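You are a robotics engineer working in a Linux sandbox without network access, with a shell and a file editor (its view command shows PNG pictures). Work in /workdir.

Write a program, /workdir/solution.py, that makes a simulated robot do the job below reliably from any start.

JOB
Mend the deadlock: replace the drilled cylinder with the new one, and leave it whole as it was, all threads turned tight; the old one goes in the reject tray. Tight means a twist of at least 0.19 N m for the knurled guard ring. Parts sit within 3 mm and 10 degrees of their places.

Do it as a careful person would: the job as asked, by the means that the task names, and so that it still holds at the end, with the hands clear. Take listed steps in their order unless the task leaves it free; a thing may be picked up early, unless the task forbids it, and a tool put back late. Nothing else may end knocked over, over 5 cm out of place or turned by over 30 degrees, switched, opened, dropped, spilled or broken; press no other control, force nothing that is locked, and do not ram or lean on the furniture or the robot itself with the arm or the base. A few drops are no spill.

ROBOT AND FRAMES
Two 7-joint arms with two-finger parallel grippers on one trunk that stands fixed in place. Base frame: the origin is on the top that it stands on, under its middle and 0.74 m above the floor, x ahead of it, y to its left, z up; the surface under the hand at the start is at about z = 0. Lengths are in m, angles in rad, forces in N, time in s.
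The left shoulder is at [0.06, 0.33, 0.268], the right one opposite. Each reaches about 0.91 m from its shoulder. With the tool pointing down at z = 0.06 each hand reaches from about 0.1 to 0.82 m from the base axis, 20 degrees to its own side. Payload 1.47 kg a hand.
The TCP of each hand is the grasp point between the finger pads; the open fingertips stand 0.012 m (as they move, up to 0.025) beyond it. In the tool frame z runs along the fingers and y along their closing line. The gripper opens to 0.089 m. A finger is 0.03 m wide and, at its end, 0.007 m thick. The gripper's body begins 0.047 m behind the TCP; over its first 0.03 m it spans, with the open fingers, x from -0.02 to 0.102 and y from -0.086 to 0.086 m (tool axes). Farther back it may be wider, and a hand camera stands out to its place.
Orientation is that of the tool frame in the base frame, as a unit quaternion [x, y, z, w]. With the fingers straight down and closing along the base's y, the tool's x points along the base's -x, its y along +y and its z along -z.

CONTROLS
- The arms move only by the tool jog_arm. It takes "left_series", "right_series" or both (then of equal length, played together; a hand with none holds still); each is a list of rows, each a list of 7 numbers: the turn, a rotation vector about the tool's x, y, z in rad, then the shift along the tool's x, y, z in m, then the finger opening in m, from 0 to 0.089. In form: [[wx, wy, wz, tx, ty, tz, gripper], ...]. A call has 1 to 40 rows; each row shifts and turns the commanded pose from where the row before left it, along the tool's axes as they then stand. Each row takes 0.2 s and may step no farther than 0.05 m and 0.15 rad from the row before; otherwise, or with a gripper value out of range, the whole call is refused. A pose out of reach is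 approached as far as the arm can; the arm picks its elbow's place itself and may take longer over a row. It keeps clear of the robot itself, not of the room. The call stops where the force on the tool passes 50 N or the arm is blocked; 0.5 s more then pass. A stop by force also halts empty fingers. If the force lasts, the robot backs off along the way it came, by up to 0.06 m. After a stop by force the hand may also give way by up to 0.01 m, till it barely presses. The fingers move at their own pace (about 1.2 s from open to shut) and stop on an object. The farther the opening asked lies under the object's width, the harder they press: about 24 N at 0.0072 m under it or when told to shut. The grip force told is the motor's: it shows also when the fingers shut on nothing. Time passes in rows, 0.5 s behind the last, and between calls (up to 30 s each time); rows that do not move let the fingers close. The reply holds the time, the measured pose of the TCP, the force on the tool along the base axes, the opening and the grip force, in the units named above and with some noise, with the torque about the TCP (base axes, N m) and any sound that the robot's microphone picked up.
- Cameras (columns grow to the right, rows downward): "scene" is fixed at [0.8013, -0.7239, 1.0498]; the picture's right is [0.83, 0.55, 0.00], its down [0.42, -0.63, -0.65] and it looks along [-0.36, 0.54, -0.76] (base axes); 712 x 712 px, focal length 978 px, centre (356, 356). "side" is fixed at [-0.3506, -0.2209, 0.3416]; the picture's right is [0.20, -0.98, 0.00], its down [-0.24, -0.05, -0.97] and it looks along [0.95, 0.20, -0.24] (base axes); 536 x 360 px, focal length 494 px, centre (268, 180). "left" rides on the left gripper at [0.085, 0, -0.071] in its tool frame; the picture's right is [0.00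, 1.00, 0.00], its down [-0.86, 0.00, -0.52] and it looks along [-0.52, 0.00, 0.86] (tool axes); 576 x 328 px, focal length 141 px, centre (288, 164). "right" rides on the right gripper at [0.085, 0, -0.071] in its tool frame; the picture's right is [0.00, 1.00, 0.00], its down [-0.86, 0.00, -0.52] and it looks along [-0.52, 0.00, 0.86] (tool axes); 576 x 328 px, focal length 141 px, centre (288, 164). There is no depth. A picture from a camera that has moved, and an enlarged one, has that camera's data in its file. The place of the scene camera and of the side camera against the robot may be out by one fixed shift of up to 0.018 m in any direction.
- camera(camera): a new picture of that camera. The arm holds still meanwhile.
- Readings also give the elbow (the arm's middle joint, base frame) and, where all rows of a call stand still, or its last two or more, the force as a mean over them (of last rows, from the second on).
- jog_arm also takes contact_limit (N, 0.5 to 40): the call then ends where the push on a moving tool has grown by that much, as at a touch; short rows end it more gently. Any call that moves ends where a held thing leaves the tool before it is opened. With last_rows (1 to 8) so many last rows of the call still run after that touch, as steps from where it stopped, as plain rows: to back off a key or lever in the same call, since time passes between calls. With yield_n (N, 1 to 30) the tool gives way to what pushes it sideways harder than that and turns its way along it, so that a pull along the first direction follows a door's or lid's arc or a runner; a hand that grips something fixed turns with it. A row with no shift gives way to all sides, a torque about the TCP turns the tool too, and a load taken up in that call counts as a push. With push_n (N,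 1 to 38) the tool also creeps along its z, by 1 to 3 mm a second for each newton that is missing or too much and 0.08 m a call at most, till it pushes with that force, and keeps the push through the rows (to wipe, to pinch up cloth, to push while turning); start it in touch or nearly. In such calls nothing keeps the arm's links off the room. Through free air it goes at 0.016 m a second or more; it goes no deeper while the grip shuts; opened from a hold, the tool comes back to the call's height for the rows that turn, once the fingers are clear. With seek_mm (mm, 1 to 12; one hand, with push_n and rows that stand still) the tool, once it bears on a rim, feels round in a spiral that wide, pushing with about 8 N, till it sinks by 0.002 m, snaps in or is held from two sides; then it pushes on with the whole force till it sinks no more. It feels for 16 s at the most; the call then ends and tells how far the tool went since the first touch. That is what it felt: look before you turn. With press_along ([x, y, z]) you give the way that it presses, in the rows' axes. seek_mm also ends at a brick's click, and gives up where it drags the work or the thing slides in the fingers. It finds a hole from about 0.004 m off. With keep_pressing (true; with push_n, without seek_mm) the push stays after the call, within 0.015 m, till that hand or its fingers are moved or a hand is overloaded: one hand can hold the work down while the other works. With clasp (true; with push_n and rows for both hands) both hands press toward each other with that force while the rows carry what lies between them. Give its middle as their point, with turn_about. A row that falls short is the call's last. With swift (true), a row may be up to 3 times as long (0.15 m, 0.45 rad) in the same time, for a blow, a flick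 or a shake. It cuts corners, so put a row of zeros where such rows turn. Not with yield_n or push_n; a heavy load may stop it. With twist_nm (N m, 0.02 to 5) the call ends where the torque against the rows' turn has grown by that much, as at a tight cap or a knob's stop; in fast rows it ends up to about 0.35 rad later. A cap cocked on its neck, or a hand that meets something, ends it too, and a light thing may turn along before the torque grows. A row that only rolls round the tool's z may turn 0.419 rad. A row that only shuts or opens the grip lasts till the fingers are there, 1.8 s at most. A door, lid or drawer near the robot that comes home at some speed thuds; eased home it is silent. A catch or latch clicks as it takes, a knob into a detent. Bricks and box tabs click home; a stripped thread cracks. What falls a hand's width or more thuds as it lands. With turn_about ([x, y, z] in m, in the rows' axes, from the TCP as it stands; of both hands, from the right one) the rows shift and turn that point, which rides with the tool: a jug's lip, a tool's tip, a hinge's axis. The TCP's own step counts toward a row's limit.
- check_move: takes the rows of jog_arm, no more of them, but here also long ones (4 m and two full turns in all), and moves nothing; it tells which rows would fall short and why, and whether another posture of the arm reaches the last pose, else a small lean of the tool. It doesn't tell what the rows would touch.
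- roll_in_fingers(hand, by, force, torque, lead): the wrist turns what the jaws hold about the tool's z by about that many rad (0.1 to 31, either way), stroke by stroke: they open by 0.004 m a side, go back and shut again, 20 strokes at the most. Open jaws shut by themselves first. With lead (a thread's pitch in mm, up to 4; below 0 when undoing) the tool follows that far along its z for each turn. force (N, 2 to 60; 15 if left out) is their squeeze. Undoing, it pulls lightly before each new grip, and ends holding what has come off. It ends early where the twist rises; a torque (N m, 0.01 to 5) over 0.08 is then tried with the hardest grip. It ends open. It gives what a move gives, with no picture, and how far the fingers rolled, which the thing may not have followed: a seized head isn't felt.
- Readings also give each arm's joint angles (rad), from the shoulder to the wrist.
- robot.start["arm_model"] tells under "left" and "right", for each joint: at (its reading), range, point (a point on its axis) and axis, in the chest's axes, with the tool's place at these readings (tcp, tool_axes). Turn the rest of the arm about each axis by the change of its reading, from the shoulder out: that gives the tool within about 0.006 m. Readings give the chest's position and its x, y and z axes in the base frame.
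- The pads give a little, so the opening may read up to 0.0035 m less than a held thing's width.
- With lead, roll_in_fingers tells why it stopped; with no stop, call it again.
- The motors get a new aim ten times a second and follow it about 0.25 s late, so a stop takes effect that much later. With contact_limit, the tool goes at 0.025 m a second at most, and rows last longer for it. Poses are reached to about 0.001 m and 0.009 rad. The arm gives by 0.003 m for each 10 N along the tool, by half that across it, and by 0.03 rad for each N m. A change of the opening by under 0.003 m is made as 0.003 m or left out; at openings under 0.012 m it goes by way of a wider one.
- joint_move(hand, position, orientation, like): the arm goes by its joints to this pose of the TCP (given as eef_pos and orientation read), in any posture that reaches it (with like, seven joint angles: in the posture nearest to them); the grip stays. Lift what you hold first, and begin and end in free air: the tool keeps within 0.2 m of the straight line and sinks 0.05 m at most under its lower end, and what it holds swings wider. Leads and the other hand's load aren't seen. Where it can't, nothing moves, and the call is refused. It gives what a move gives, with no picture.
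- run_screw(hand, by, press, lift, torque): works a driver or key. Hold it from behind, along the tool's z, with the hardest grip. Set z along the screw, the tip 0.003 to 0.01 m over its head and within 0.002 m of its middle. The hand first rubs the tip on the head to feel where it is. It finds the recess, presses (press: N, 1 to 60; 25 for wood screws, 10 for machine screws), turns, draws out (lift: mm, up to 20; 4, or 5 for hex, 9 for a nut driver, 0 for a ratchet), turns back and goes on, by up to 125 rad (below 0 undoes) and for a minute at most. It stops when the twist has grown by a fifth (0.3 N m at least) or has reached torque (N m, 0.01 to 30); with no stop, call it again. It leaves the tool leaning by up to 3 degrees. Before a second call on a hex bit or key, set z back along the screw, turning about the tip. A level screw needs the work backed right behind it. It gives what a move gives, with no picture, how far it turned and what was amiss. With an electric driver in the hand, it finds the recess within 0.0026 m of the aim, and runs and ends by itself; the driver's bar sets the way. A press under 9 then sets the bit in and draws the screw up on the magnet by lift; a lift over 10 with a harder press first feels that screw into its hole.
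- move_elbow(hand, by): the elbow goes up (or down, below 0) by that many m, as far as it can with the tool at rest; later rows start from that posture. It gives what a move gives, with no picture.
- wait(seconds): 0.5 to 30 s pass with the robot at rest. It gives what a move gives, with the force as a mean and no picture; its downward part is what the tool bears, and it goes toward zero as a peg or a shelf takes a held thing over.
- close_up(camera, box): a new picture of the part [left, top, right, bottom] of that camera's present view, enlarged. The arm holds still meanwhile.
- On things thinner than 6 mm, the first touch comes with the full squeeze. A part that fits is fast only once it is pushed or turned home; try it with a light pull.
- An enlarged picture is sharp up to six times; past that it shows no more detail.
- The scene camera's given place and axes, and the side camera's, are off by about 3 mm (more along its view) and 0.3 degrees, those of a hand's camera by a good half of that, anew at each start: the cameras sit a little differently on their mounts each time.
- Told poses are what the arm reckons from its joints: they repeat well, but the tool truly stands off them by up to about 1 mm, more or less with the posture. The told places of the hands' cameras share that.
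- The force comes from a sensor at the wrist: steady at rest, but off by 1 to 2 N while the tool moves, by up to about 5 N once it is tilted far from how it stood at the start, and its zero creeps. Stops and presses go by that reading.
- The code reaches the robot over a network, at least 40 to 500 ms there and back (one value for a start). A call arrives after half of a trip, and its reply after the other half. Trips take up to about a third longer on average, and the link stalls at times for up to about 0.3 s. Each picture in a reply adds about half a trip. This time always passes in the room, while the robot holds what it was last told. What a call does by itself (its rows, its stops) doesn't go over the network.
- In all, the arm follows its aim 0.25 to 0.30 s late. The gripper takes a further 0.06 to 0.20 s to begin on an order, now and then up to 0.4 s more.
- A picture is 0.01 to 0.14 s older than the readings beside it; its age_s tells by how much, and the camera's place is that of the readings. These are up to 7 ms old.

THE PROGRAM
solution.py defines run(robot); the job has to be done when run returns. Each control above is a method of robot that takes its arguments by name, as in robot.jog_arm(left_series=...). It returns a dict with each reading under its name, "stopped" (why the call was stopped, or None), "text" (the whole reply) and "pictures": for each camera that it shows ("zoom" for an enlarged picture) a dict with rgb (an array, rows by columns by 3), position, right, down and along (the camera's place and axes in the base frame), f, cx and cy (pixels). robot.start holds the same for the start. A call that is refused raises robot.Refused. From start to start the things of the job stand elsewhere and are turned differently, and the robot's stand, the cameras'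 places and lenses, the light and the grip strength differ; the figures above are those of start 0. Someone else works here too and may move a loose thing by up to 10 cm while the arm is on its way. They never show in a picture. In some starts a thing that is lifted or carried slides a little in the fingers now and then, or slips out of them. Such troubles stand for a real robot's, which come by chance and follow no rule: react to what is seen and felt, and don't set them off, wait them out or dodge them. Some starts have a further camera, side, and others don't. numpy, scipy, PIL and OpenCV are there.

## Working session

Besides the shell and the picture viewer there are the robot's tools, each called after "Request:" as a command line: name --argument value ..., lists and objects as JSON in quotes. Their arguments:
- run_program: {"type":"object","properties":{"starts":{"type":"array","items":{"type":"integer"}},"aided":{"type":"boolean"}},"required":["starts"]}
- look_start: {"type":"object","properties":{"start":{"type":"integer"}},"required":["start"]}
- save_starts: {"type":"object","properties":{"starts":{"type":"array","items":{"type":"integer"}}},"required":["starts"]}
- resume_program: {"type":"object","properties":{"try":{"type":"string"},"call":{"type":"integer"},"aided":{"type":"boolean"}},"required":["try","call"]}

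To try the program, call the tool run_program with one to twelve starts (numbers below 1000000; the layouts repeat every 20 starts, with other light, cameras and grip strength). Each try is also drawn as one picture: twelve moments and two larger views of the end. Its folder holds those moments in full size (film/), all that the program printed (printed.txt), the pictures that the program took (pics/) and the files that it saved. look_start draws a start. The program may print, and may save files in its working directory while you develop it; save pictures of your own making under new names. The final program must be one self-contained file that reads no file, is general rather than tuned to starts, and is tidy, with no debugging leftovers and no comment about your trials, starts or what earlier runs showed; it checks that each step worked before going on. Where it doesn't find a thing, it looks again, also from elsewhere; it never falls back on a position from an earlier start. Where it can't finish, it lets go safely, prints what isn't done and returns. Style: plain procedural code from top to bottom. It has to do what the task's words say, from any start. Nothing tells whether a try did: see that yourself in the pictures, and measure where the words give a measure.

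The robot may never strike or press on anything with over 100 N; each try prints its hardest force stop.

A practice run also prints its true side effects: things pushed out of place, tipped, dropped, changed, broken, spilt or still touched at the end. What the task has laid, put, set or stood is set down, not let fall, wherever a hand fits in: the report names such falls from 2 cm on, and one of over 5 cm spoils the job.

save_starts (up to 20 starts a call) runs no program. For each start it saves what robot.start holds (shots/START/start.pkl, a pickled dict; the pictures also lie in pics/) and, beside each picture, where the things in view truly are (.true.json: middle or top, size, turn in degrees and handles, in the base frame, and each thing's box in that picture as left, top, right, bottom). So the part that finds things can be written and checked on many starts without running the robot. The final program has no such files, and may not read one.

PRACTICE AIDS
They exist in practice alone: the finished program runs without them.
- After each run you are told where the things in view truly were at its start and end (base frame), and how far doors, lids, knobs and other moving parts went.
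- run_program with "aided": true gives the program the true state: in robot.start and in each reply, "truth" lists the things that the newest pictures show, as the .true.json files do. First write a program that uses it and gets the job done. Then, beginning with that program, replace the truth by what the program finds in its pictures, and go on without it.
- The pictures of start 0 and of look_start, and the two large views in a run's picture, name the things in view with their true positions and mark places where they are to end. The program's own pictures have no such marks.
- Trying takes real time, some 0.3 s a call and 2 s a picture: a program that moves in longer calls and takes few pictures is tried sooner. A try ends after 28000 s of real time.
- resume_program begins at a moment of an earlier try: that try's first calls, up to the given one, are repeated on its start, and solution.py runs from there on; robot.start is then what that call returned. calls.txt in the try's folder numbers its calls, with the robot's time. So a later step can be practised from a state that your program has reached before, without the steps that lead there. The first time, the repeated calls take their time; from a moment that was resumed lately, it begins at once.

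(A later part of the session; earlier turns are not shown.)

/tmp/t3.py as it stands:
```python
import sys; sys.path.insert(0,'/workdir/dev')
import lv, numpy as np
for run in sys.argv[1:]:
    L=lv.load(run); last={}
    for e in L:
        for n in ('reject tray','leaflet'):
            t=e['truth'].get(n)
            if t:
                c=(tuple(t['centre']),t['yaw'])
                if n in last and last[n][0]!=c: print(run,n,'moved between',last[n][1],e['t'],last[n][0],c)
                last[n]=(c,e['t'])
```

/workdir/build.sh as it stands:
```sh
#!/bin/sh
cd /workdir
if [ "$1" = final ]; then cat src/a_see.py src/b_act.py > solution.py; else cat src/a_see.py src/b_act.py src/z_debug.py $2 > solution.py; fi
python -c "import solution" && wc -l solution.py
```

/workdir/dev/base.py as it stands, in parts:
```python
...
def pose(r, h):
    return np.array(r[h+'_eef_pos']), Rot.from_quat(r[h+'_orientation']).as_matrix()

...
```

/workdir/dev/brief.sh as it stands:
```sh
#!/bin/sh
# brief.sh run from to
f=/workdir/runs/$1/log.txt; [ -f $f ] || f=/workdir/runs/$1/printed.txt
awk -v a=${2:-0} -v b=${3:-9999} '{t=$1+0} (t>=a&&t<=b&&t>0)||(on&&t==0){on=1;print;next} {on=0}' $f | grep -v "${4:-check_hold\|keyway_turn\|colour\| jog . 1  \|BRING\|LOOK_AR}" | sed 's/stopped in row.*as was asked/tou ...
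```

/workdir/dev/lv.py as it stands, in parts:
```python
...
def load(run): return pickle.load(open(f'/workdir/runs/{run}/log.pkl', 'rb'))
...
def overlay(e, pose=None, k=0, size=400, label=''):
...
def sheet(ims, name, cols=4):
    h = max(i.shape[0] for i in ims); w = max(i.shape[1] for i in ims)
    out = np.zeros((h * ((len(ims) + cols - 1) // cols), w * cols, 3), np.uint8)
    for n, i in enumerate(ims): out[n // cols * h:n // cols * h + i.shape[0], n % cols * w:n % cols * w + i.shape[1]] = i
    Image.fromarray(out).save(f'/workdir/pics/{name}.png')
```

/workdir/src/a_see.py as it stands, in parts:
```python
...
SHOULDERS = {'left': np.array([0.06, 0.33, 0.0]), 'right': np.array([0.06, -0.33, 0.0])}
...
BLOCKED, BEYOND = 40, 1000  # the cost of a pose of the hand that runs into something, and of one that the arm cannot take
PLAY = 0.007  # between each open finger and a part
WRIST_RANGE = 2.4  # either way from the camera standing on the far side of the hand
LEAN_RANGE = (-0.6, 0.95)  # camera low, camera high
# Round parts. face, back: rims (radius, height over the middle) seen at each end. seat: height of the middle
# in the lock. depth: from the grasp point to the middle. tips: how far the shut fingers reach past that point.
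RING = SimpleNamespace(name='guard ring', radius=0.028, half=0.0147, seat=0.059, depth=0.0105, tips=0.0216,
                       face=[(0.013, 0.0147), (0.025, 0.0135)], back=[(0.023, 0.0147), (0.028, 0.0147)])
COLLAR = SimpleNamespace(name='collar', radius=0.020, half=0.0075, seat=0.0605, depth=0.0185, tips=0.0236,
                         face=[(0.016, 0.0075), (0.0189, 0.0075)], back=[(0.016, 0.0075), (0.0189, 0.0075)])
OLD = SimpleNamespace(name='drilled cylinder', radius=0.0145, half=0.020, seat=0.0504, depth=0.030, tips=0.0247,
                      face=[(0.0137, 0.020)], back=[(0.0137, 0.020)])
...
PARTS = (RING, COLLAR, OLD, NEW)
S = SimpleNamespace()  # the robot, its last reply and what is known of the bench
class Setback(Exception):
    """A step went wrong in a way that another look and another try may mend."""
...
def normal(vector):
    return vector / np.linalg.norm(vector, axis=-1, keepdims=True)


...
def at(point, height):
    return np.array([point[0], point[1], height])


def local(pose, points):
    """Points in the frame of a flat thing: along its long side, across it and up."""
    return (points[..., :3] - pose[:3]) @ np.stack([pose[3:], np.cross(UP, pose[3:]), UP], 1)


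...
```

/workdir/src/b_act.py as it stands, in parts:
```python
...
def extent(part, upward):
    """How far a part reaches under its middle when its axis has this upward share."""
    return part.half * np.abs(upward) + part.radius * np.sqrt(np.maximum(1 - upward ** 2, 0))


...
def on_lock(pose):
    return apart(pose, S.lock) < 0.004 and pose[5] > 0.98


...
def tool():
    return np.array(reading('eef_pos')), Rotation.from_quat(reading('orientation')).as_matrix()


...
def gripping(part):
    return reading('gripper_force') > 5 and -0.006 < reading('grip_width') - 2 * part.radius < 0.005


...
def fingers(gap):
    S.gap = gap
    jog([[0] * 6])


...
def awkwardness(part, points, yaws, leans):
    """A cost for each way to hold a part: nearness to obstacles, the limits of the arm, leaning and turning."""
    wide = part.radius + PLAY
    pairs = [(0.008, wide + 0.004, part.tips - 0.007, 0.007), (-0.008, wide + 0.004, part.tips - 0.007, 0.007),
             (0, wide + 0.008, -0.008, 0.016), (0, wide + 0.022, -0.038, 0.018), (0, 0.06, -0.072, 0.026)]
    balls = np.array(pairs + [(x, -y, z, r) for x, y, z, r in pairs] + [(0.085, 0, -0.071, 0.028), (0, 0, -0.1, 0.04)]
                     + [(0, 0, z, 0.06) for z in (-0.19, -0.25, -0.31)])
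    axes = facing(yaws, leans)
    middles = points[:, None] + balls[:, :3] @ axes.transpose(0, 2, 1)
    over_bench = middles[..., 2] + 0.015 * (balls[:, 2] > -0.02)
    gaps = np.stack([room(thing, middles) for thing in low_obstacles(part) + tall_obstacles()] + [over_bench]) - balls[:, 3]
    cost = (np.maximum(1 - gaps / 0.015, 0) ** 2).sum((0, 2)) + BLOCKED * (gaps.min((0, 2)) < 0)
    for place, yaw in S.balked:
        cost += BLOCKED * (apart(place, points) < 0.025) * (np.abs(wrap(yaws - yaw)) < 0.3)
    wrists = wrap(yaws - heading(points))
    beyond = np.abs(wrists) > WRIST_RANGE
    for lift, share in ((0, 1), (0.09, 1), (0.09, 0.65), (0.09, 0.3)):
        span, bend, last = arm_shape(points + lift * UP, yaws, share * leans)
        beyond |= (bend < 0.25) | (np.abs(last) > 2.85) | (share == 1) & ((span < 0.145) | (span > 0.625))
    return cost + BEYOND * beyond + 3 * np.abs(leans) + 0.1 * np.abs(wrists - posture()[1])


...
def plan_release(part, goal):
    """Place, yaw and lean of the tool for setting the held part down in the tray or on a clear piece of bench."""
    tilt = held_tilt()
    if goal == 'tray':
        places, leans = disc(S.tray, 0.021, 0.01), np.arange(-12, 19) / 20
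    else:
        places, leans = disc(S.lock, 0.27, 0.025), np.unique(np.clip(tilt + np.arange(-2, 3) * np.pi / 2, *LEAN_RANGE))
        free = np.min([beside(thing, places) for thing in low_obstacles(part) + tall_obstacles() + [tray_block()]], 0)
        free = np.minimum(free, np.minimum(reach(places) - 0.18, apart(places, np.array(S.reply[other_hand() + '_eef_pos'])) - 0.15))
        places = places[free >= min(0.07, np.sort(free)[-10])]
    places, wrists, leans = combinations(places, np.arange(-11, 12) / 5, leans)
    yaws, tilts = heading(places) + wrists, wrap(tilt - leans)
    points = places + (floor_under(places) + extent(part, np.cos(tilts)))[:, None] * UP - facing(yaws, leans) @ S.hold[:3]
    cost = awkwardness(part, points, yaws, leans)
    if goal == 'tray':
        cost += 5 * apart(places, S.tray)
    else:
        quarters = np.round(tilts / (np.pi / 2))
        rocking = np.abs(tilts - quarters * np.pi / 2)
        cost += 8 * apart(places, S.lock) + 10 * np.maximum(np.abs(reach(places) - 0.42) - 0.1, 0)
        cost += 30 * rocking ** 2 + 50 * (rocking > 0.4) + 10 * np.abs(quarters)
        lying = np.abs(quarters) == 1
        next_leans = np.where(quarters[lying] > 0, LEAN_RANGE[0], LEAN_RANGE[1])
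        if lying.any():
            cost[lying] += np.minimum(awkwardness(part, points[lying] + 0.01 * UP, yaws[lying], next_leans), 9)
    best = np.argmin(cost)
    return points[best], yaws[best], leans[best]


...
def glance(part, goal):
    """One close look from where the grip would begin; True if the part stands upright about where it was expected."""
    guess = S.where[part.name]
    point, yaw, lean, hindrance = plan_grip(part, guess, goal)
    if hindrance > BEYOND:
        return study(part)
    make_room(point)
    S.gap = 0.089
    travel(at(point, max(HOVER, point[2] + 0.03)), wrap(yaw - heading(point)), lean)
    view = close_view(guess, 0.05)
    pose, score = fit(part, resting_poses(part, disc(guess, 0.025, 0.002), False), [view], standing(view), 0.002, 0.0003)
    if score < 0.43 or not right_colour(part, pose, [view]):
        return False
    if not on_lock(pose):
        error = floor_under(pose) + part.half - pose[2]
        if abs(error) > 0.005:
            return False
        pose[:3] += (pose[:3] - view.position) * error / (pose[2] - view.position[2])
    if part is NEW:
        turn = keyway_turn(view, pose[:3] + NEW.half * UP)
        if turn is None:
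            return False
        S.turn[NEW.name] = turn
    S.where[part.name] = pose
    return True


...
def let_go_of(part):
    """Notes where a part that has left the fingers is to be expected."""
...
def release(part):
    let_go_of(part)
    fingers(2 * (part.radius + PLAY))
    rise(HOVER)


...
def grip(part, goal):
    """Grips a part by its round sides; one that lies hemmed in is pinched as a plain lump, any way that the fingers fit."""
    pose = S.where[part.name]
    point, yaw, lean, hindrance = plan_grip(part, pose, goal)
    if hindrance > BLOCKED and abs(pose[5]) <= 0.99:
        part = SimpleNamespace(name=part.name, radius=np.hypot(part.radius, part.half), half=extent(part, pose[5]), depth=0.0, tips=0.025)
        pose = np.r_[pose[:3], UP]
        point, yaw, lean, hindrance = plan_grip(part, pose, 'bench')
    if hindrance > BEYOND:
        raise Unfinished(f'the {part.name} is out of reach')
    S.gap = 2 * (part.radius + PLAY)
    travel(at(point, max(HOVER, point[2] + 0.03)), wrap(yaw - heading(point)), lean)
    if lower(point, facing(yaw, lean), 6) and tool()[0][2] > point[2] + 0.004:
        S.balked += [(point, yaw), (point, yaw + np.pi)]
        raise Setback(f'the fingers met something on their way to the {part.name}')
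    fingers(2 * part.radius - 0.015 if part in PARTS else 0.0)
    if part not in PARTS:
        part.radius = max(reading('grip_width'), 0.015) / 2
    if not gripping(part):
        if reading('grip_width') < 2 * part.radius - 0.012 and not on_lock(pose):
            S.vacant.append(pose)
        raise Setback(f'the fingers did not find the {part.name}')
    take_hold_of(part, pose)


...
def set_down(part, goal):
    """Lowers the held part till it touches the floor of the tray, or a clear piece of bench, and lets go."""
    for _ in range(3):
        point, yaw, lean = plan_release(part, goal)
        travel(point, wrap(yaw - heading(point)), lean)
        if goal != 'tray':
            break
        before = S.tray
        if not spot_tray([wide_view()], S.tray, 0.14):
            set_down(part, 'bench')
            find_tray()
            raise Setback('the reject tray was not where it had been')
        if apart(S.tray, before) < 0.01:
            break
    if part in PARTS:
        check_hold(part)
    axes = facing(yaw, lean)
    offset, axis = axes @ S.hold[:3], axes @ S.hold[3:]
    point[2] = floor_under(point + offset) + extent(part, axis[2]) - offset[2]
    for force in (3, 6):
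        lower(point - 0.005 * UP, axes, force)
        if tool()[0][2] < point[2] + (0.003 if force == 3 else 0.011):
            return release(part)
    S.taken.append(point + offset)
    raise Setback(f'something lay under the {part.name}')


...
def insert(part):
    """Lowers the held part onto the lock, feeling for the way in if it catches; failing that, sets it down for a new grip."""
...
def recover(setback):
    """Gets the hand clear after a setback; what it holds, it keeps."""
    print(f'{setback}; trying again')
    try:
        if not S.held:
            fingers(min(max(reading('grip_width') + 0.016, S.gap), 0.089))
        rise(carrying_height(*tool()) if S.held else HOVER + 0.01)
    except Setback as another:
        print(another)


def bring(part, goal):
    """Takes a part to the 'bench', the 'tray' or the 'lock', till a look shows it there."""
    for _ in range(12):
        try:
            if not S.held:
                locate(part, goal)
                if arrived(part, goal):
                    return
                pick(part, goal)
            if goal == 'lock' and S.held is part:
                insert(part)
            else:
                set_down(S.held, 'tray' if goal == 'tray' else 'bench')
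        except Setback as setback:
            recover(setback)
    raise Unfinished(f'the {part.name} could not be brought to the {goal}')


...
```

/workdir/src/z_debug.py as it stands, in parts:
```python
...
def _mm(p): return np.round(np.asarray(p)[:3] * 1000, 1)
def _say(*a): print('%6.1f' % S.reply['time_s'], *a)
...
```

```bash
cd /workdir && dev/brief.sh 014_start30 57 200 | head -24; echo; dev/brief.sh 014_start37 376 560 | head -40
```

```text
 57.1 READY new cylinder after 17 s ([0.249, 0.199, 0.11], -92.0, 0)
 57.1 DROP new cylinder case u 0.010 v -0.093 lean 0.00
 63.6 plan_grip [166.6 190.3 48.7] wrist -2.24 lean 0.30 BLOCKED
 68.7 fit glance new cylinder s=0.11 [168. 209.4 -10.4] dir 0.0 tilt 0.0 ERR [ 3. -39.6 -30.4] yaw 28.0 tilt 180
 80.5 fit spot_part new cylinder s=0.57 [164.7 248.2 20.1] dir -134.6 tilt 0.2 ERR [-0.3 -0.8 0.1] yaw 28.0 tilt 180
 80.5 plan_grip [176.3 249.8 47.7] wrist 0.74 lean -0.40 BLOCKED
 88.0 fit glance new cylinder s=0.38 [158.7 247. 15.3] dir 0.0 tilt 0.0 ERR [-6.3 -2. -4.7] yaw 28.0 tilt 180
 101.2 fit study new cylinder s=0.42 [164.6 248. 19.6] dir -166.8 tilt 1.8 ERR [-0.4 -1. -0.4] yaw 28.0 tilt 180
 101.2 PICK new cylinder lock
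 101.2 plan_grip [176.2 249.6 47.2] wrist 0.74 lean -0.40 BLOCKED
 112.8 jog l 14 {'contact_limit': 6} [175.1 250. 69.6] F [-0.5, -0.2, -1.3] Tz 0.0 w 0.0432 0.0 q [-0.002, 1.058, 0.497] touch
the fingers met something on their way to the new cylinder; trying again
 127.1 fit study new cylinder s=0.44 [164.7 248. 20.3] dir -31.0 tilt 178.7 ERR [-0.3 -1. 0.3] yaw 28.0 tilt 180
 127.1 PICK new cylinder lock
 127.1 plan_grip [160.6 234.2 46.6] wrist -1.10 lean -0.50 BLOCKED
 135.6 jog l 14 {'contact_limit': 6} [160.7 235.6 72. ] F [0.2, 1.5, 1.1] Tz -0.01 w 0.0436 0.1 q [-0.302, 1.112, -0.461] touch
the fingers met something on their way to the new cylinder; trying again
 149.8 fit study new cylinder s=0.44 [164.7 248.2 21.1] dir 90.0 tilt 0.7 ERR [-0.3 -0.8 1.1] yaw 28.0 tilt 180
 149.8 PICK new cylinder lock
 149.8 plan_grip [170.4 238. 48.7] wrist -0.37 lean -0.40 BLOCKED
 160.8 jog l 14 {'contact_limit': 6} [170.3 238.3 71.6] F [0.1, 1.1, 0.0] Tz 0.05 w 0.0432 0.1 q [-0.18, 1.087, -0.106] touch
the fingers met something on their way to the new cylinder; trying again
 175.8 fit study new cylinder s=0.44 [164.7 248.2 20. ] dir 147.3 tilt 1.3 ERR [-0.3 -0.8 -0. ] yaw 28.0 tilt 180
 175.8 PICK new cylinder lock

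 376.0 READY collar after 62 s ([0.25, 0.149, 0.094], -52.0, 0)
 376.0 DROP collar gap u -0.112 v -0.035 lean 0.00
 381.1 plan_grip [217.1 254. 29.5] wrist 2.23 lean 0.30 BLOCKED
 382.6 move_elbow {'hand': 'left', 'by': 0.15} [-0.136, 0.502, 0.4121] None
 387.6 fit glance collar s=0.78 [214.7 259.9 7.9] dir 0.0 tilt 0.0 ERR [-0.3 -0.1 -0.1] yaw -16.0 tilt 0
 387.6 PICK collar lock
 387.6 plan_grip [216.1 253.1 29.5] wrist 2.23 lean 0.30 BLOCKED
 393.3 jog l 17 {'contact_limit': 6} [215.7 253.1 48.6] F [0.8, 0.6, 0.1] Tz 0.02 w 0.0536 0.2 q [0.133, 0.81, 2.363] touch
the fingers met something on their way to the collar; trying again
 396.4 plan_grip [216.1 253.1 29.5] wrist 2.23 lean 0.30 BLOCKED
 398.0 fit glance collar s=0.75 [214.6 260.1 8.1] dir 0.0 tilt 0.0 ERR [-0.4 0.1 0.1] yaw -16.0 tilt 0
 398.0 PICK collar lock
 398.0 plan_grip [216. 253.2 29.5] wrist 2.23 lean 0.30 BLOCKED
 404.0 jog l 18 {'contact_limit': 6} [216.8 253.7 46.8] F [0.8, 0.5, -0.3] Tz 0.02 w 0.0536 0.1 q [0.143, 0.798, 2.354] touch
the fingers met something on their way to the collar; trying again
 406.7 plan_grip [212.7 250.5 30.1] wrist 1.85 lean 0.40 BLOCKED
 409.4 fit glance collar s=0.76 [214.5 260. 8.2] dir 0.0 tilt 0.0 ERR [-0.5 0. 0.2] yaw -16.0 tilt 0
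 409.4 PICK collar lock
 409.4 plan_grip [213.6 250.4 30.1] wrist 1.95 lean 0.40 BLOCKED
 414.9 jog l 17 {'contact_limit': 6} [214.1 250.9 55. ] F [0.8, 0.8, 2.0] Tz 0.05 w 0.0536 0.3 q [0.072, 0.848, 2.244] touch
the fingers met something on their way to the collar; trying again
 417.6 plan_grip [217.4 256.8 28.6] wrist -0.39 lean -0.20 BLOCKED
 422.9 fit glance collar s=0.59 [214.1 260.3 7.8] dir 0.0 tilt 0.0 ERR [-0.9 0.3 -0.2] yaw -16.0 tilt 0
 422.9 PICK collar lock
 422.9 plan_grip [216.8 257.3 28.6] wrist -0.39 lean -0.20 BLOCKED
 428.8 jog l 18 {'contact_limit': 6} [216.6 257.8 51. ] F [1.2, 2.5, 1.6] Tz -0.04 w 0.0536 0.0 q [-0.356, 0.846, -0.08] touch
the fingers met something on their way to the collar; trying again
 431.5 plan_grip [218.1 259.5 28.6] wrist 0.20 lean -0.20 BLOCKED
 434.2 fit glance collar s=0.64 [214.3 259.8 8.1] dir 0.0 tilt 0.0 ERR [-0.7 -0.2 0.1] yaw -16.0 tilt 0
 434.2 PICK collar lock
 434.2 plan_grip [218. 275. 30.4] wrist -1.49 lean 0.60 BLOCKED
 443.4 jog l 17 {'contact_limit': 6} [217.6 275.2 46. ] F [0.0, -0.3, -0.2] Tz -0.01 w 0.0536 0.1 q [-0.723, 0.955, -1.691] touch
the fingers met something on their way to the collar; trying again
 446.1 plan_grip [218.1 258.9 28.6] wrist 0.20 lean -0.20 BLOCKED
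 448.0 move_elbow {'hand': 'left', 'by': 0.15} [-0.1219, 0.3051, 0.502] None
 452.7 fit glance collar s=0.68 [214.3 259.9 8.1] dir 0.0 tilt 0.0 ERR [-0.7 -0.1 0.1] yaw -16.0 tilt 0
 452.7 PICK collar lock
 452.7 plan_grip [218.1 259.1 28.6] wrist 0.20 lean -0.20 BLOCKED
 458.0 jog l 18 {'contact_limit': 6} [217.9 259.1 68.5] F [0.0, 0.0, 1.1] Tz -0.02 w 0.0536 0.2 q [0.586, 1.045, -0.265] touch
the fingers met something on their way to the collar; trying again
```

```bash
cd /workdir && dev/brief.sh 014_start22 332 520 "keyway_turn\|colour\| jog . 1  \|BRING\|LOOK_AR\|fit check" | head -60; python /tmp/t3.py 014_start20
```

```text
 332.7 check_hold news 0.7 hold [-0.9 0.6 9.7] tilt 0.1
 332.7 READY guard ring after 196 s ([0.284, -0.213, 0.101], -116.0, 0)
 332.7 DROP guard ring boss u -0.005 v -0.016 lean 0.46
 341.0 plan_grip [ 268.7 -220. 69.2] wrist 0.00 lean 0.00 BLOCKED
 345.6 fit glance guard ring s=0.28 [ 268.4 -220.5 33.8] dir 0.0 tilt 0.0 ERR [108.4 95.5 18.8] yaw 103.0 tilt 0
 358.7 fit spot_part guard ring s=0.56 [ 160.6 -315.4 15.3] dir -90.0 tilt 0.9 ERR [0.6 0.6 0.3] yaw 103.0 tilt 0
 358.7 plan_grip [ 167.9 -315.1 28.6] wrist -0.09 lean -0.50 BLOCKED
 374.8 fit glance guard ring s=0.60 [ 160.5 -316. 15.2] dir 0.0 tilt 0.0 ERR [0.5 0. 0.2] yaw 103.0 tilt 0
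 374.8 PICK guard ring lock
 374.8 plan_grip [ 167.7 -315.7 28.6] wrist -0.09 lean -0.50 BLOCKED
 381.1 jog r 18 {'contact_limit': 6} [ 167.5 -315.9 30.9] F [0.7, 1.1, 0.8] Tz 0.09 w 0.0699 0.1 q [0.176, 0.946, -0.077] touch
 383.6 SET_DOWN guard ring bench
 383.6 plan_release [ 440.8 -388.3 33.1] wrist 0.00 lean -0.50
 387.1 check_hold news 0.0 hold [ 2.3 -0. 19.7] tilt -28.7
 390.1 jog r 13 {'contact_limit': 3} [ 440.2 -388.2 55.2] F [0.9, 0.8, -2.5] Tz 0.08 w 0.0549 26.3 q [-0.049, 1.196, 0.04] touch
 391.1 jog r 6 {'contact_limit': 6} [ 440.4 -388.2 55.3] F [0.9, 0.6, -2.8] Tz 0.06 w 0.0549 26.0 q [-0.049, 1.196, 0.04] touch
something lay under the guard ring; trying again
 392.3 SET_DOWN guard ring bench
 392.3 plan_release [ 340. -415.7 33.1] wrist -0.19 lean -0.50
 395.6 check_hold news 0.0 hold [ 2.3 -0. 19.7] tilt -28.7
 398.6 jog r 13 {'contact_limit': 3} [ 340.4 -416. 55.3] F [0.7, 0.6, -2.6] Tz 0.08 w 0.0549 25.7 q [0.075, 1.08, 0.093] touch
 399.5 jog r 6 {'contact_limit': 6} [ 340.9 -416.1 55.3] F [0.9, 0.7, -2.5] Tz 0.1 w 0.0549 25.7 q [0.077, 1.08, 0.093] touch
something lay under the guard ring; trying again
 400.7 SET_DOWN guard ring bench
 400.7 plan_release [ 438.2 -292.9 33.1] wrist -0.98 lean -0.50
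 404.6 check_hold news 0.0 hold [ 2.3 -0. 19.7] tilt -28.7
 407.7 jog r 13 {'contact_limit': 3} [ 437.9 -292.4 55. ] F [0.7, 0.8, -1.3] Tz 0.08 w 0.0549 26.6 q [0.342, 0.997, 0.569] touch
 408.6 jog r 6 {'contact_limit': 6} [ 437.9 -292.5 55. ] F [0.3, 0.7, -1.8] Tz 0.07 w 0.0549 24.7 q [0.342, 0.997, 0.569] touch
something lay under the guard ring; trying again
 409.9 SET_DOWN guard ring bench
 409.9 plan_release [188.5 18.3 33.1] wrist -0.39 lean -0.50
 416.3 check_hold news 0.0 hold [ 2.3 -0. 19.7] tilt -28.7
 419.1 jog r 13 {'contact_limit': 3} [188.3 18.2 55.1] F [1.2, -0.8, -1.3] Tz -0.06 w 0.0549 25.8 q [-0.129, 1.147, 0.443] touch
 420.1 jog r 6 {'contact_limit': 6} [188. 18.4 55.3] F [1.1, 0.2, -3.0] Tz -0.05 w 0.0549 25.3 q [-0.127, 1.147, 0.442] touch
something lay under the guard ring; trying again
 421.3 SET_DOWN guard ring bench
 421.3 plan_release [ 386.2 -469.1 33.1] wrist -0.78 lean -0.50
 429.1 check_hold news 0.0 hold [ 2.3 -0. 19.7] tilt -28.7
 432.7 jog r 15 {'contact_limit': 3} [ 386.2 -468.8 54.9] F [0.2, 0.5, -1.4] Tz 0.05 w 0.0549 25.9 q [0.333, 1.054, 0.391] touch
 433.7 jog r 6 {'contact_limit': 6} [ 386.1 -468.7 54.9] F [0.2, 0.5, -1.5] Tz 0.05 w 0.0549 26.1 q [0.333, 1.054, 0.391] touch
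something lay under the guard ring; trying again
 434.9 SET_DOWN guard ring bench
 434.9 plan_release [ 279.5 -468.5 33.1] wrist -1.57 lean -0.50
 438.5 check_hold news 0.0 hold [ 2.3 -0. 19.7] tilt -28.7
 441.9 jog r 15 {'contact_limit': 3} [ 279.1 -468.8 54.9] F [-0.5, -0.8, -2.8] Tz 0.02 w 0.0549 26.1 q [0.595, 0.73, 0.768] touch
 442.9 jog r 6 {'contact_limit': 6} [ 279.3 -468.8 54.7] F [0.1, -0.7, -2.3] Tz 0.05 w 0.0549 26.1 q [0.597, 0.73, 0.766] touch
something lay under the guard ring; trying again
 444.2 SET_DOWN guard ring bench
 444.2 plan_release [ 515.4 -334.4 33.1] wrist 0.39 lean -0.50
 450.4 check_hold news 0.0 hold [ 2.3 -0. 19.7] tilt -28.7
 453.3 jog r 13 {'contact_limit': 3} [ 514. -333.9 54.7] F [0.7, 0.7, -2.6] Tz 0.03 w 0.0549 25.8 q [-0.23, 1.299, -0.185] touch
 454.3 jog r 6 {'contact_limit': 6} [ 514.9 -333.8 54.5] F [0.9, 0.6, -2.1] Tz 0.02 w 0.0549 26.1 q [-0.23, 1.299, -0.185] touch
something lay under the guard ring; trying again
 455.5 SET_DOWN guard ring bench
 455.5 plan_release [267.7 -76.9 39.1] wrist 1.25 lean 0.95
 461.9 check_hold news 0.0 hold [ 2.3 -0. 19.7] tilt -28.7
 467.2 jog r 20 {'contact_limit': 3} [267.9 -76.1 41.5] F [0.1, 1.3, -2.8] Tz 0.13 w 0.0549 26.0 q [1.192, 1.052, -2.787] touch
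 482.6 fit study guard ring s=0.57 [268.5 -76.3 15. ] dir 63.3 tilt 179.9 ERR [ 0.5 -0.3 0. ] yaw -173.0 tilt 180
 482.6 PICK guard ring lock
 482.6 plan_grip [263.6 -73.6 28.2] wrist -1.42 lean 0.40 BLOCKED
014_start20 reject tray moved between 179.8 192.1 ((0.25, -0.055, 0.015), 0.0) ((0.242, -0.055, 0.015), 0.0)
014_start20 reject tray moved between 312.7 321.6 ((0.242, -0.055, 0.015), 0.0) ((0.231, -0.078, 0.015), -14.0)
014_start20 reject tray moved between 350.8 375.0 ((0.231, -0.078, 0.015), -14.0) ((0.34, 0.119, 0.071), -3.0)
014_start20 reject tray moved between 375.0 390.8 ((0.34, 0.119, 0.071), -3.0) ((0.348, 0.111, 0.015), -6.0)
```

```bash
cd /workdir && grep -h -B2 -A4 "slipped" runs/011_*/printed.txt | grep -v "check_hold\|keyway" | sed 's/ n=[0-9]* .*//; s/  */ /g' | cut -c1-150; python - <<'E'
import sys; sys.path.insert(0,'/workdir/dev')
import lv
L=lv.load('014_start30'); es=[e for e in L if e['who']=='study'][0]
ims=[lv.overlay(es,k=k,size=330) for k in range(3)]
g=[e for e in L if e['who']=='glance' and e['t']>80][0]; ims.append(lv.overlay(g,size=330))
L=lv.load('014_start37'); es=[e for e in L if e['who']=='study' and e['t']>560][0]
ims+=[lv.overlay(es,k=k,size=330) for k in range(3)]
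g=[e for e in L if e['who']=='glance' and e['t']>380][0]; ims.append(lv.overlay(g,size=330))
lv.sheet(ims,'s14')
E
```

```text
 201.2 plan_release [ 499.2 -204.1 28.6] wrist -2.19 lean -0.20
 204.3 jog r 12 [ 530.6 -183.1 75.2] F [-0.5, -0.1, -0.2] Tz -0.01 w 0.0248 0.1 q7 1.777 stopped in row 11 (right hand): the held thing left the tool
the collar slipped out of the fingers; trying again
 205.4 jog r 1 [ 531.1 -183.1 75.4] F [-0.5, 0.0, 0.0] Tz -0.02 w 0.0409 0.0 q7 1.778 
 206.6 plan_grip [ 532.1 -179.2 26.1] wrist -2.10 lean 0.00
 207.7 fit glance collar s=0.07 [ 561.8 -167. -10.5] dir 0.0 tilt 0.0 ERR [-17.2 -15. -18.5] yaw -6.0 tilt 0
 207.7 LOOK_AROUND [ 532.1 -179.2 7.5] 0.14
--
 192.2 jog l 1 [166.9 65.6 50.8] F [0.3, -0.1, 0.4] Tz 0.01 w 0.0293 28.1 q7 2.108 
 193.9 jog l 3 [167.3 65.2 108.2] F [-0.2, 0.0, -0.2] Tz 0.0 w 0.0137 0.0 q7 2.07 stopped in row 3 (left hand): the held thing left the tool
the new cylinder slipped out of the fingers; trying again
 195.4 jog l 1 [167.3 65.3 108.1] F [-0.2, -0.2, -0.3] Tz 0.0 w 0.0296 0.1 q7 2.07 
 196.5 jog l 1 [167.4 64.9 125.7] F [0.2, -0.1, -0.3] Tz 0.0 w 0.0296 0.0 q7 2.065 
 196.5 plan_grip [167.5 65.8 50. ] wrist 2.30 lean 0.00
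 198.3 jog l 1 [167.3 65.8 114.3] F [0.0, -0.2, 0.0] Tz 0.0 w 0.0888 0.0 q7 2.065 
--
 106.9 jog l 1 [250.7 250.4 79.6] F [0.6, 0.0, 0.0] Tz 0.0 w 0.0384 27.6 q7 2.114 
 108.6 jog l 2 {'contact_limit': 20} [249.6 250.7 110.7] F [0.1, 0.1, 0.0] Tz 0.0 w 0.0247 0.1 q7 2.112 stopped in row 2 (left hand): the held thing l
the collar slipped out of the fingers; trying again
 109.8 jog l 1 [249.5 250.8 110.7] F [0.3, 0.1, -0.2] Tz -0.01 w 0.0407 0.0 q7 2.112 
 110.6 jog l 1 [249.5 250.9 125.2] F [0.3, 0.0, -0.2] Tz 0.0 w 0.0407 0.1 q7 2.11 
 110.6 plan_grip [249.7 250.8 79.1] wrist 2.20 lean 0.00
 112.0 jog l 1 [249.3 251. 115. ] F [0.5, 0.1, 0.0] Tz 0.0 w 0.0889 0.1 q7 2.11 
--
 198.9 jog l 18 {'contact_limit': 6} [250.5 -75.1 26.6] F [-0.1, 0.2, 0.2] Tz 0.0 w 0.0601 0.0 q7 -0.531 
 200.6 jog l 1 [250.3 -75. 26.6] F [-0.1, 0.3, 0.2] Tz 0.0 w 0.0387 27.9 q7 -0.531 
the collar slipped out of the fingers; trying again
 203.6 jog l 1 [250.8 -75.1 72.7] F [-0.1, 0.1, 0.0] Tz 0.0 w 0.0541 0.0 q7 -0.571 
 205.1 plan_grip [250.7 -75.3 26.1] wrist -0.60 lean 0.00
 206.7 jog l 1 [250.6 -75.8 114.3] F [-0.2, 0.1, 0.3] Tz 0.0 w 0.0889 0.0 q7 -0.59 
 206.7 fit glance collar s=0.62 [251.1 -75.9 7.6] dir 0.0 tilt 0.0 ERR [ 0.1 0.1 -0.4] yaw -114.0 tilt 0
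--
 204.4 INSERT guard ring
 206.8 jog l 9 [248.6 249.3 112.7] F [-0.1, 0.3, -0.6] Tz -0.01 w 0.0407 0.0 q7 -0.497 stopped in row 9 (left hand): the held thing left the tool
the guard ring slipped out of the fingers; trying again
 208.0 jog l 1 [248.8 249.2 112.9] F [0.2, 0.9, -0.8] Tz -0.01 w 0.0566 0.0 q7 -0.497 
 208.9 jog l 1 [248.6 249.1 124.6] F [-0.1, 0.7, 0.0] Tz -0.01 w 0.0566 0.0 q7 -0.497 
 208.9 plan_grip [248.8 249. 77.1] wrist -0.70 lean 0.00
 209.7 jog l 1 [248.4 249.8 115.6] F [0.2, 0.8, -0.3] Tz 0.0 w 0.0889 0.0 q7 -0.51 
--
 100.4 plan_release [ 480. -408. 25.2] wrist 2.20 lean 0.00
 102.3 jog r 9 [ 441.8 -354.9 84.2] F [-0.4, -0.2, -0.4] Tz 0.0 w 0.0412 0.2 q7 -2.246 stopped in row 6 (right hand): the held thing left the tool
the guard ring slipped out of the fingers; trying again
 103.5 jog r 1 [ 442.1 -354.8 84.6] F [-0.2, -0.2, 0.0] Tz 0.0 w 0.0572 0.0 q7 -2.244 
 104.7 plan_grip [ 447.2 -360.2 28.6] wrist -0.69 lean -0.50
 109.8 fit glance guard ring s=0.09 [ 454.2 -336.4 23. ] dir 0.0 tilt 0.0 ERR [ 55.2 -29.4 -40. ] yaw -136.0 tilt 10
 109.8 LOOK_AROUND [ 441.7 -354.9 14.7] 0.14
--
 217.4 INSERT new cylinder
 220.0 jog r 13 [ 335.9 -333.7 117.4] F [-0.5, -0.9, 0.7] Tz 0.0 w 0.0137 0.0 q7 -0.082 stopped in row 10 (right hand): the held thing left the tool
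the new cylinder slipped out of the fingers; trying again
 221.2 jog r 1 [ 335.9 -333.5 117.3] F [-0.6, -0.7, 0.5] Tz 0.01 w 0.0295 0.2 q7 -0.079 
 222.1 jog r 1 [ 335.5 -333.2 125.5] F [-0.5, -0.7, 0.4] Tz 0.01 w 0.0295 0.1 q7 -0.079 
 222.1 plan_grip [ 336.2 -333.6 94. ] wrist 0.20 lean 0.00
 223.5 jog r 1 [ 336.7 -333.7 123.8] F [-0.6, -0.5, 0.5] Tz 0.01 w 0.0887 0.1 q7 -0.059 
```

View /workdir/pics/s14.png

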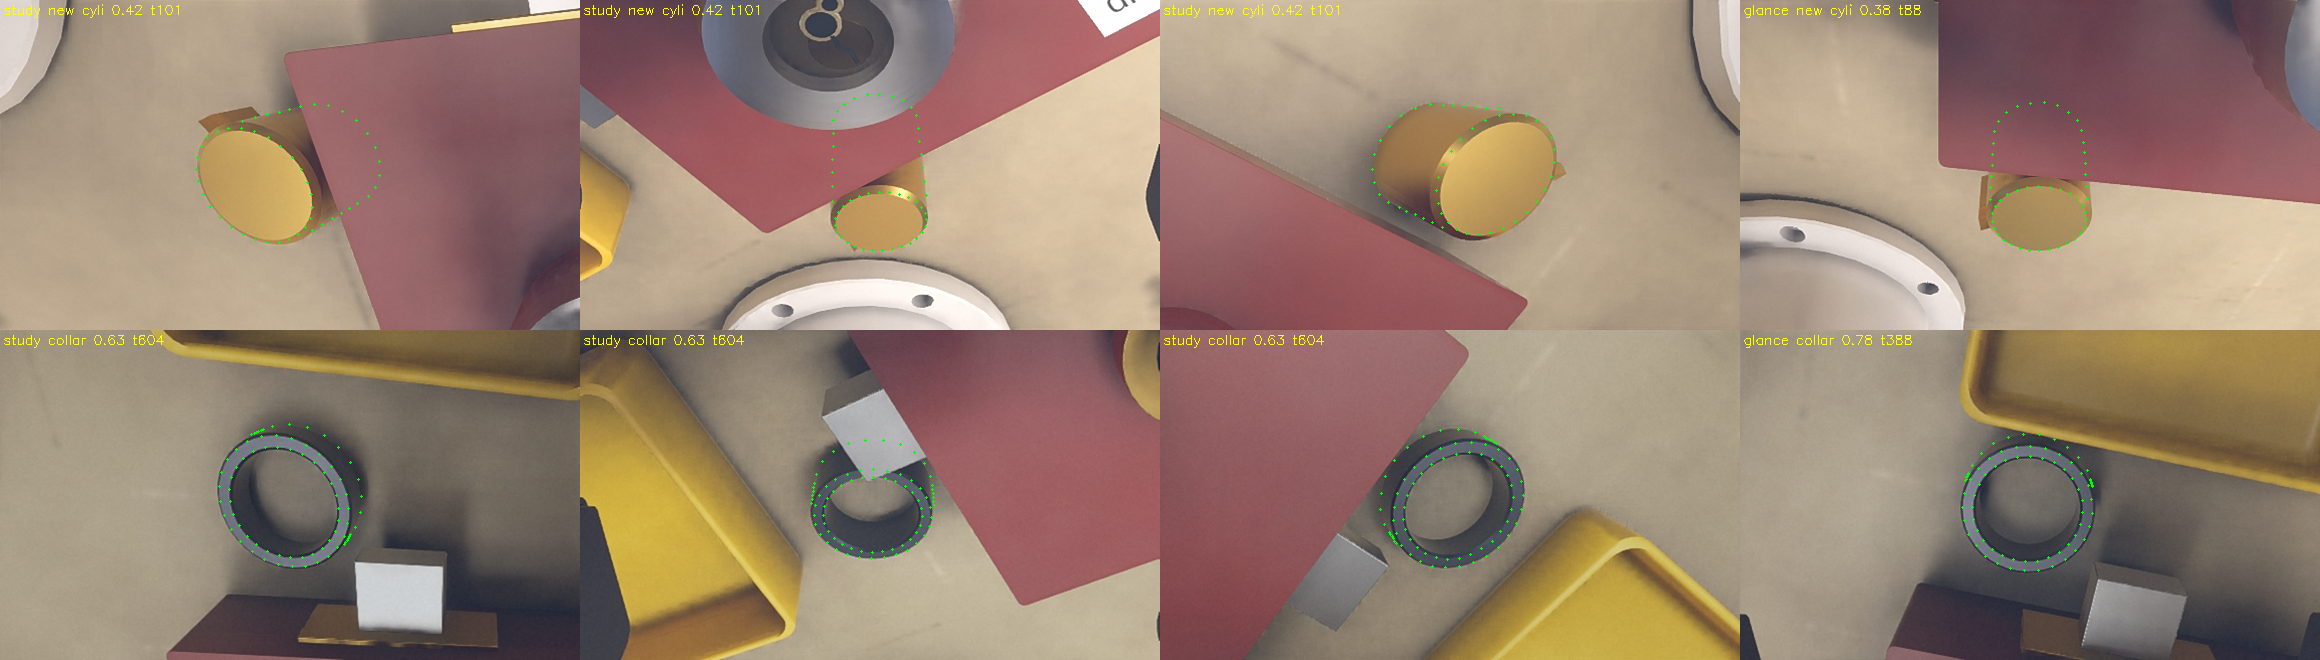

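```bash
cd /workdir && ls runs/014_start30/film runs/014_start37/film | head -40; python - <<'E'
from PIL import Image
import glob
a=sorted(glob.glob('/workdir/runs/014_start30/film/*')); print(Image.open(a[0]).size)
E
```

```text
runs/014_start30/film:
00_0s.png
01_29s.png
02_50s.png
03_69s.png
04_93s.png
05_119s.png
06_158s.png
07_195s.png
08_233s.png
09_284s.png
10_335s.png
11_388s.png

runs/014_start37/film:
00_0s.png
01_36s.png
02_61s.png
03_89s.png
04_117s.png
05_154s.png
06_210s.png
07_269s.png
08_342s.png
09_429s.png
10_537s.png
11_650s.png
(640, 400)
```

View /workdir/runs/014_start37/film.png

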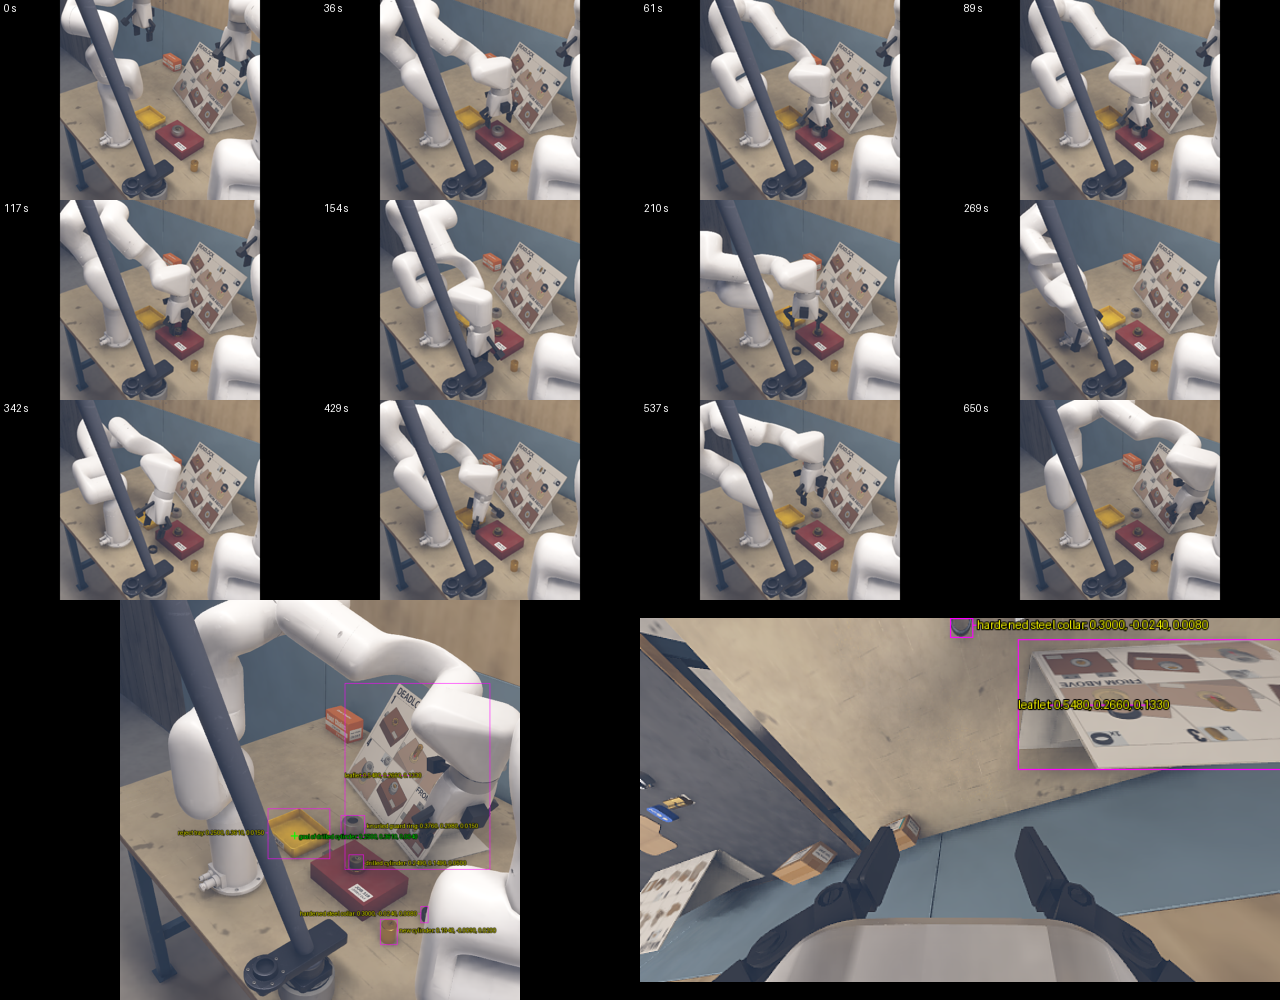

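```bash
cd /workdir && grep -n "PLAY" src/*.py dev/*.py | cut -c1-160 && python - <<'E'
p='src/a_see.py'; s=open(p).read()
def rep(a,b,n=1):
    global s
    assert s.count(a)==n,(a,s.count(a))
    s=s.replace(a,b)
rep("PLAY = 0.007  # between each open finger and a part\n","")
rep("""tips: how far the shut fingers reach past that point.
""","""tips: how far the shut fingers reach past that point.
# gap: the opening of the fingers on their way round it.
""")
rep("depth=0.0105, tips=0.0216,","depth=0.0105, tips=0.0216, gap=0.070,")
rep("depth=0.0185, tips=0.0236,","depth=0.0185, tips=0.0236, gap=0.054,")
rep("depth=0.030, tips=0.0247,","depth=0.030, tips=0.0247, gap=0.048,")
open(p,'w').write(s)
p='src/b_act.py'; s=open(p).read()
rep("wide = part.radius + PLAY","wide = part.gap / 2")
rep("fingers(2 * (part.radius + PLAY))","fingers(part.gap)")
rep("S.gap = 2 * (part.radius + PLAY)","S.gap = part.gap")
rep("""        part = SimpleNamespace(name=part.name, radius=np.hypot(part.radius, part.half), half=extent(part, pose[5]), depth=0.0, tips=0.025)
""","""        span = np.hypot(part.radius, part.half)
        part = SimpleNamespace(name=part.name, radius=span, half=extent(part, pose[5]), depth=0.0, tips=0.025, gap=2 * span + 0.014)
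""")
rep("span < 0.145","span < 0.138")
rep("    if hindrance > BEYOND:\n        raise","    if hindrance > BEYOND and not on_lock(pose):\n        raise")
rep("50 * (rocking > 0.4) + 10 * np.abs(quarters)","50 * (rocking > 0.4) + 15 * np.abs(quarters)")
rep("""        if tool()[0][2] < point[2] + (0.003 if force == 3 else 0.011):
            return release(part)
    S.taken.append(point + offset)
""","""        early = tool()[0][2] - point[2]
        if early < (0.003 if force == 3 else 0.011) or S.taken and abs(early - S.taken[-1][2]) < 0.004:
            return release(part)
    S.taken.append(at(point + offset, early))
""")
rep('''    """Lowers the held part till it touches the floor of the tray, or a clear piece of bench, and lets go."""''',
'''    """Lowers the held part till it touches the floor of the tray, or a clear piece of bench, and lets go.

    An early touch means that the place is taken, unless it comes as early at the next: then the part hangs low.
    """''')
rep("""    except Setback as another:
        print(another)
""","""    except Setback:
        point, axes = tool()
        jog([np.r_[0, 0, 0, 0.02 * normal(SHOULDERS[S.hand] + [0.4, 0, 0.25] - point) @ axes]] * 3)
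""")
rep("for _ in range(12):","for _ in range(20):")
open(p,'w').write(s)
E
cat > dev/x_slip.py <<'E'


# ================= scenario: the real job, with the fingers opened at random moments of a carry
_jog = jog; _rng = None; _n = [0]
def jog(rows, **options):
    global _rng
    if _rng is None: _rng = np.random.default_rng(int(abs(S.robot.start['left_eef_pos'][0] * 1e4 + S.robot.start['right_eef_pos'][1] * 3e4)) + _SALT)
    if S.held and not options and len(rows) > 5 and _n[0] < _MOST and _rng.random() < _RATE[S.held.name] and sys._getframe(2).f_code.co_name == 'travel' and S.held in PARTS:
        part = S.held; k = int(_rng.integers(1, len(rows) - 1)); _n[0] += 1
        full = [[float(x) for x in r] + [S.gap if i < k else 2 * part.radius + 0.012] for i, r in enumerate(rows[:k + 3])][:40]
        S.reply = S.robot.jog_arm(**{S.hand + '_series': full})
        if not gripping(part):
            let_go_of(part); _say('DROP', part.name, _mm(local(S.lock, S.where[part.name])))
            raise Setback(f'the {part.name} was let slip')
        return None
    return _jog(rows, **options)
_bring = bring
def bring(part, goal):
    t0 = S.reply['time_s']; _bring(part, goal); _say('READY', part.name, goal, 'after %.0f s' % (S.reply['time_s'] - t0))
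_SALT = 1; _MOST = 6; _RATE = {'guard ring': .35, 'collar': .35, 'drilled cylinder': .6, 'new cylinder': .5}
E
sed -n '/^def recover/,/^def bring/p' src/b_act.py; ./build.sh dev dev/x_slip.py
```

```text
src/a_see.py:20:PLAY = 0.007  # between each open finger and a part
src/b_act.py:232:    wide = part.radius + PLAY
src/b_act.py:583:    fingers(2 * (part.radius + PLAY))
src/b_act.py:646:    S.gap = 2 * (part.radius + PLAY)
def recover(setback):
    """Gets the hand clear after a setback; what it holds, it keeps."""
    print(f'{setback}; trying again')
    try:
        if not S.held:
            fingers(min(max(reading('grip_width') + 0.016, S.gap), 0.089))
        rise(carrying_height(*tool()) if S.held else HOVER + 0.01)
    except Setback:
        point, axes = tool()
        jog([np.r_[0, 0, 0, 0.02 * normal(SHOULDERS[S.hand] + [0.4, 0, 0.25] - point) @ axes]] * 3)


def bring(part, goal):
1211 solution.py
```

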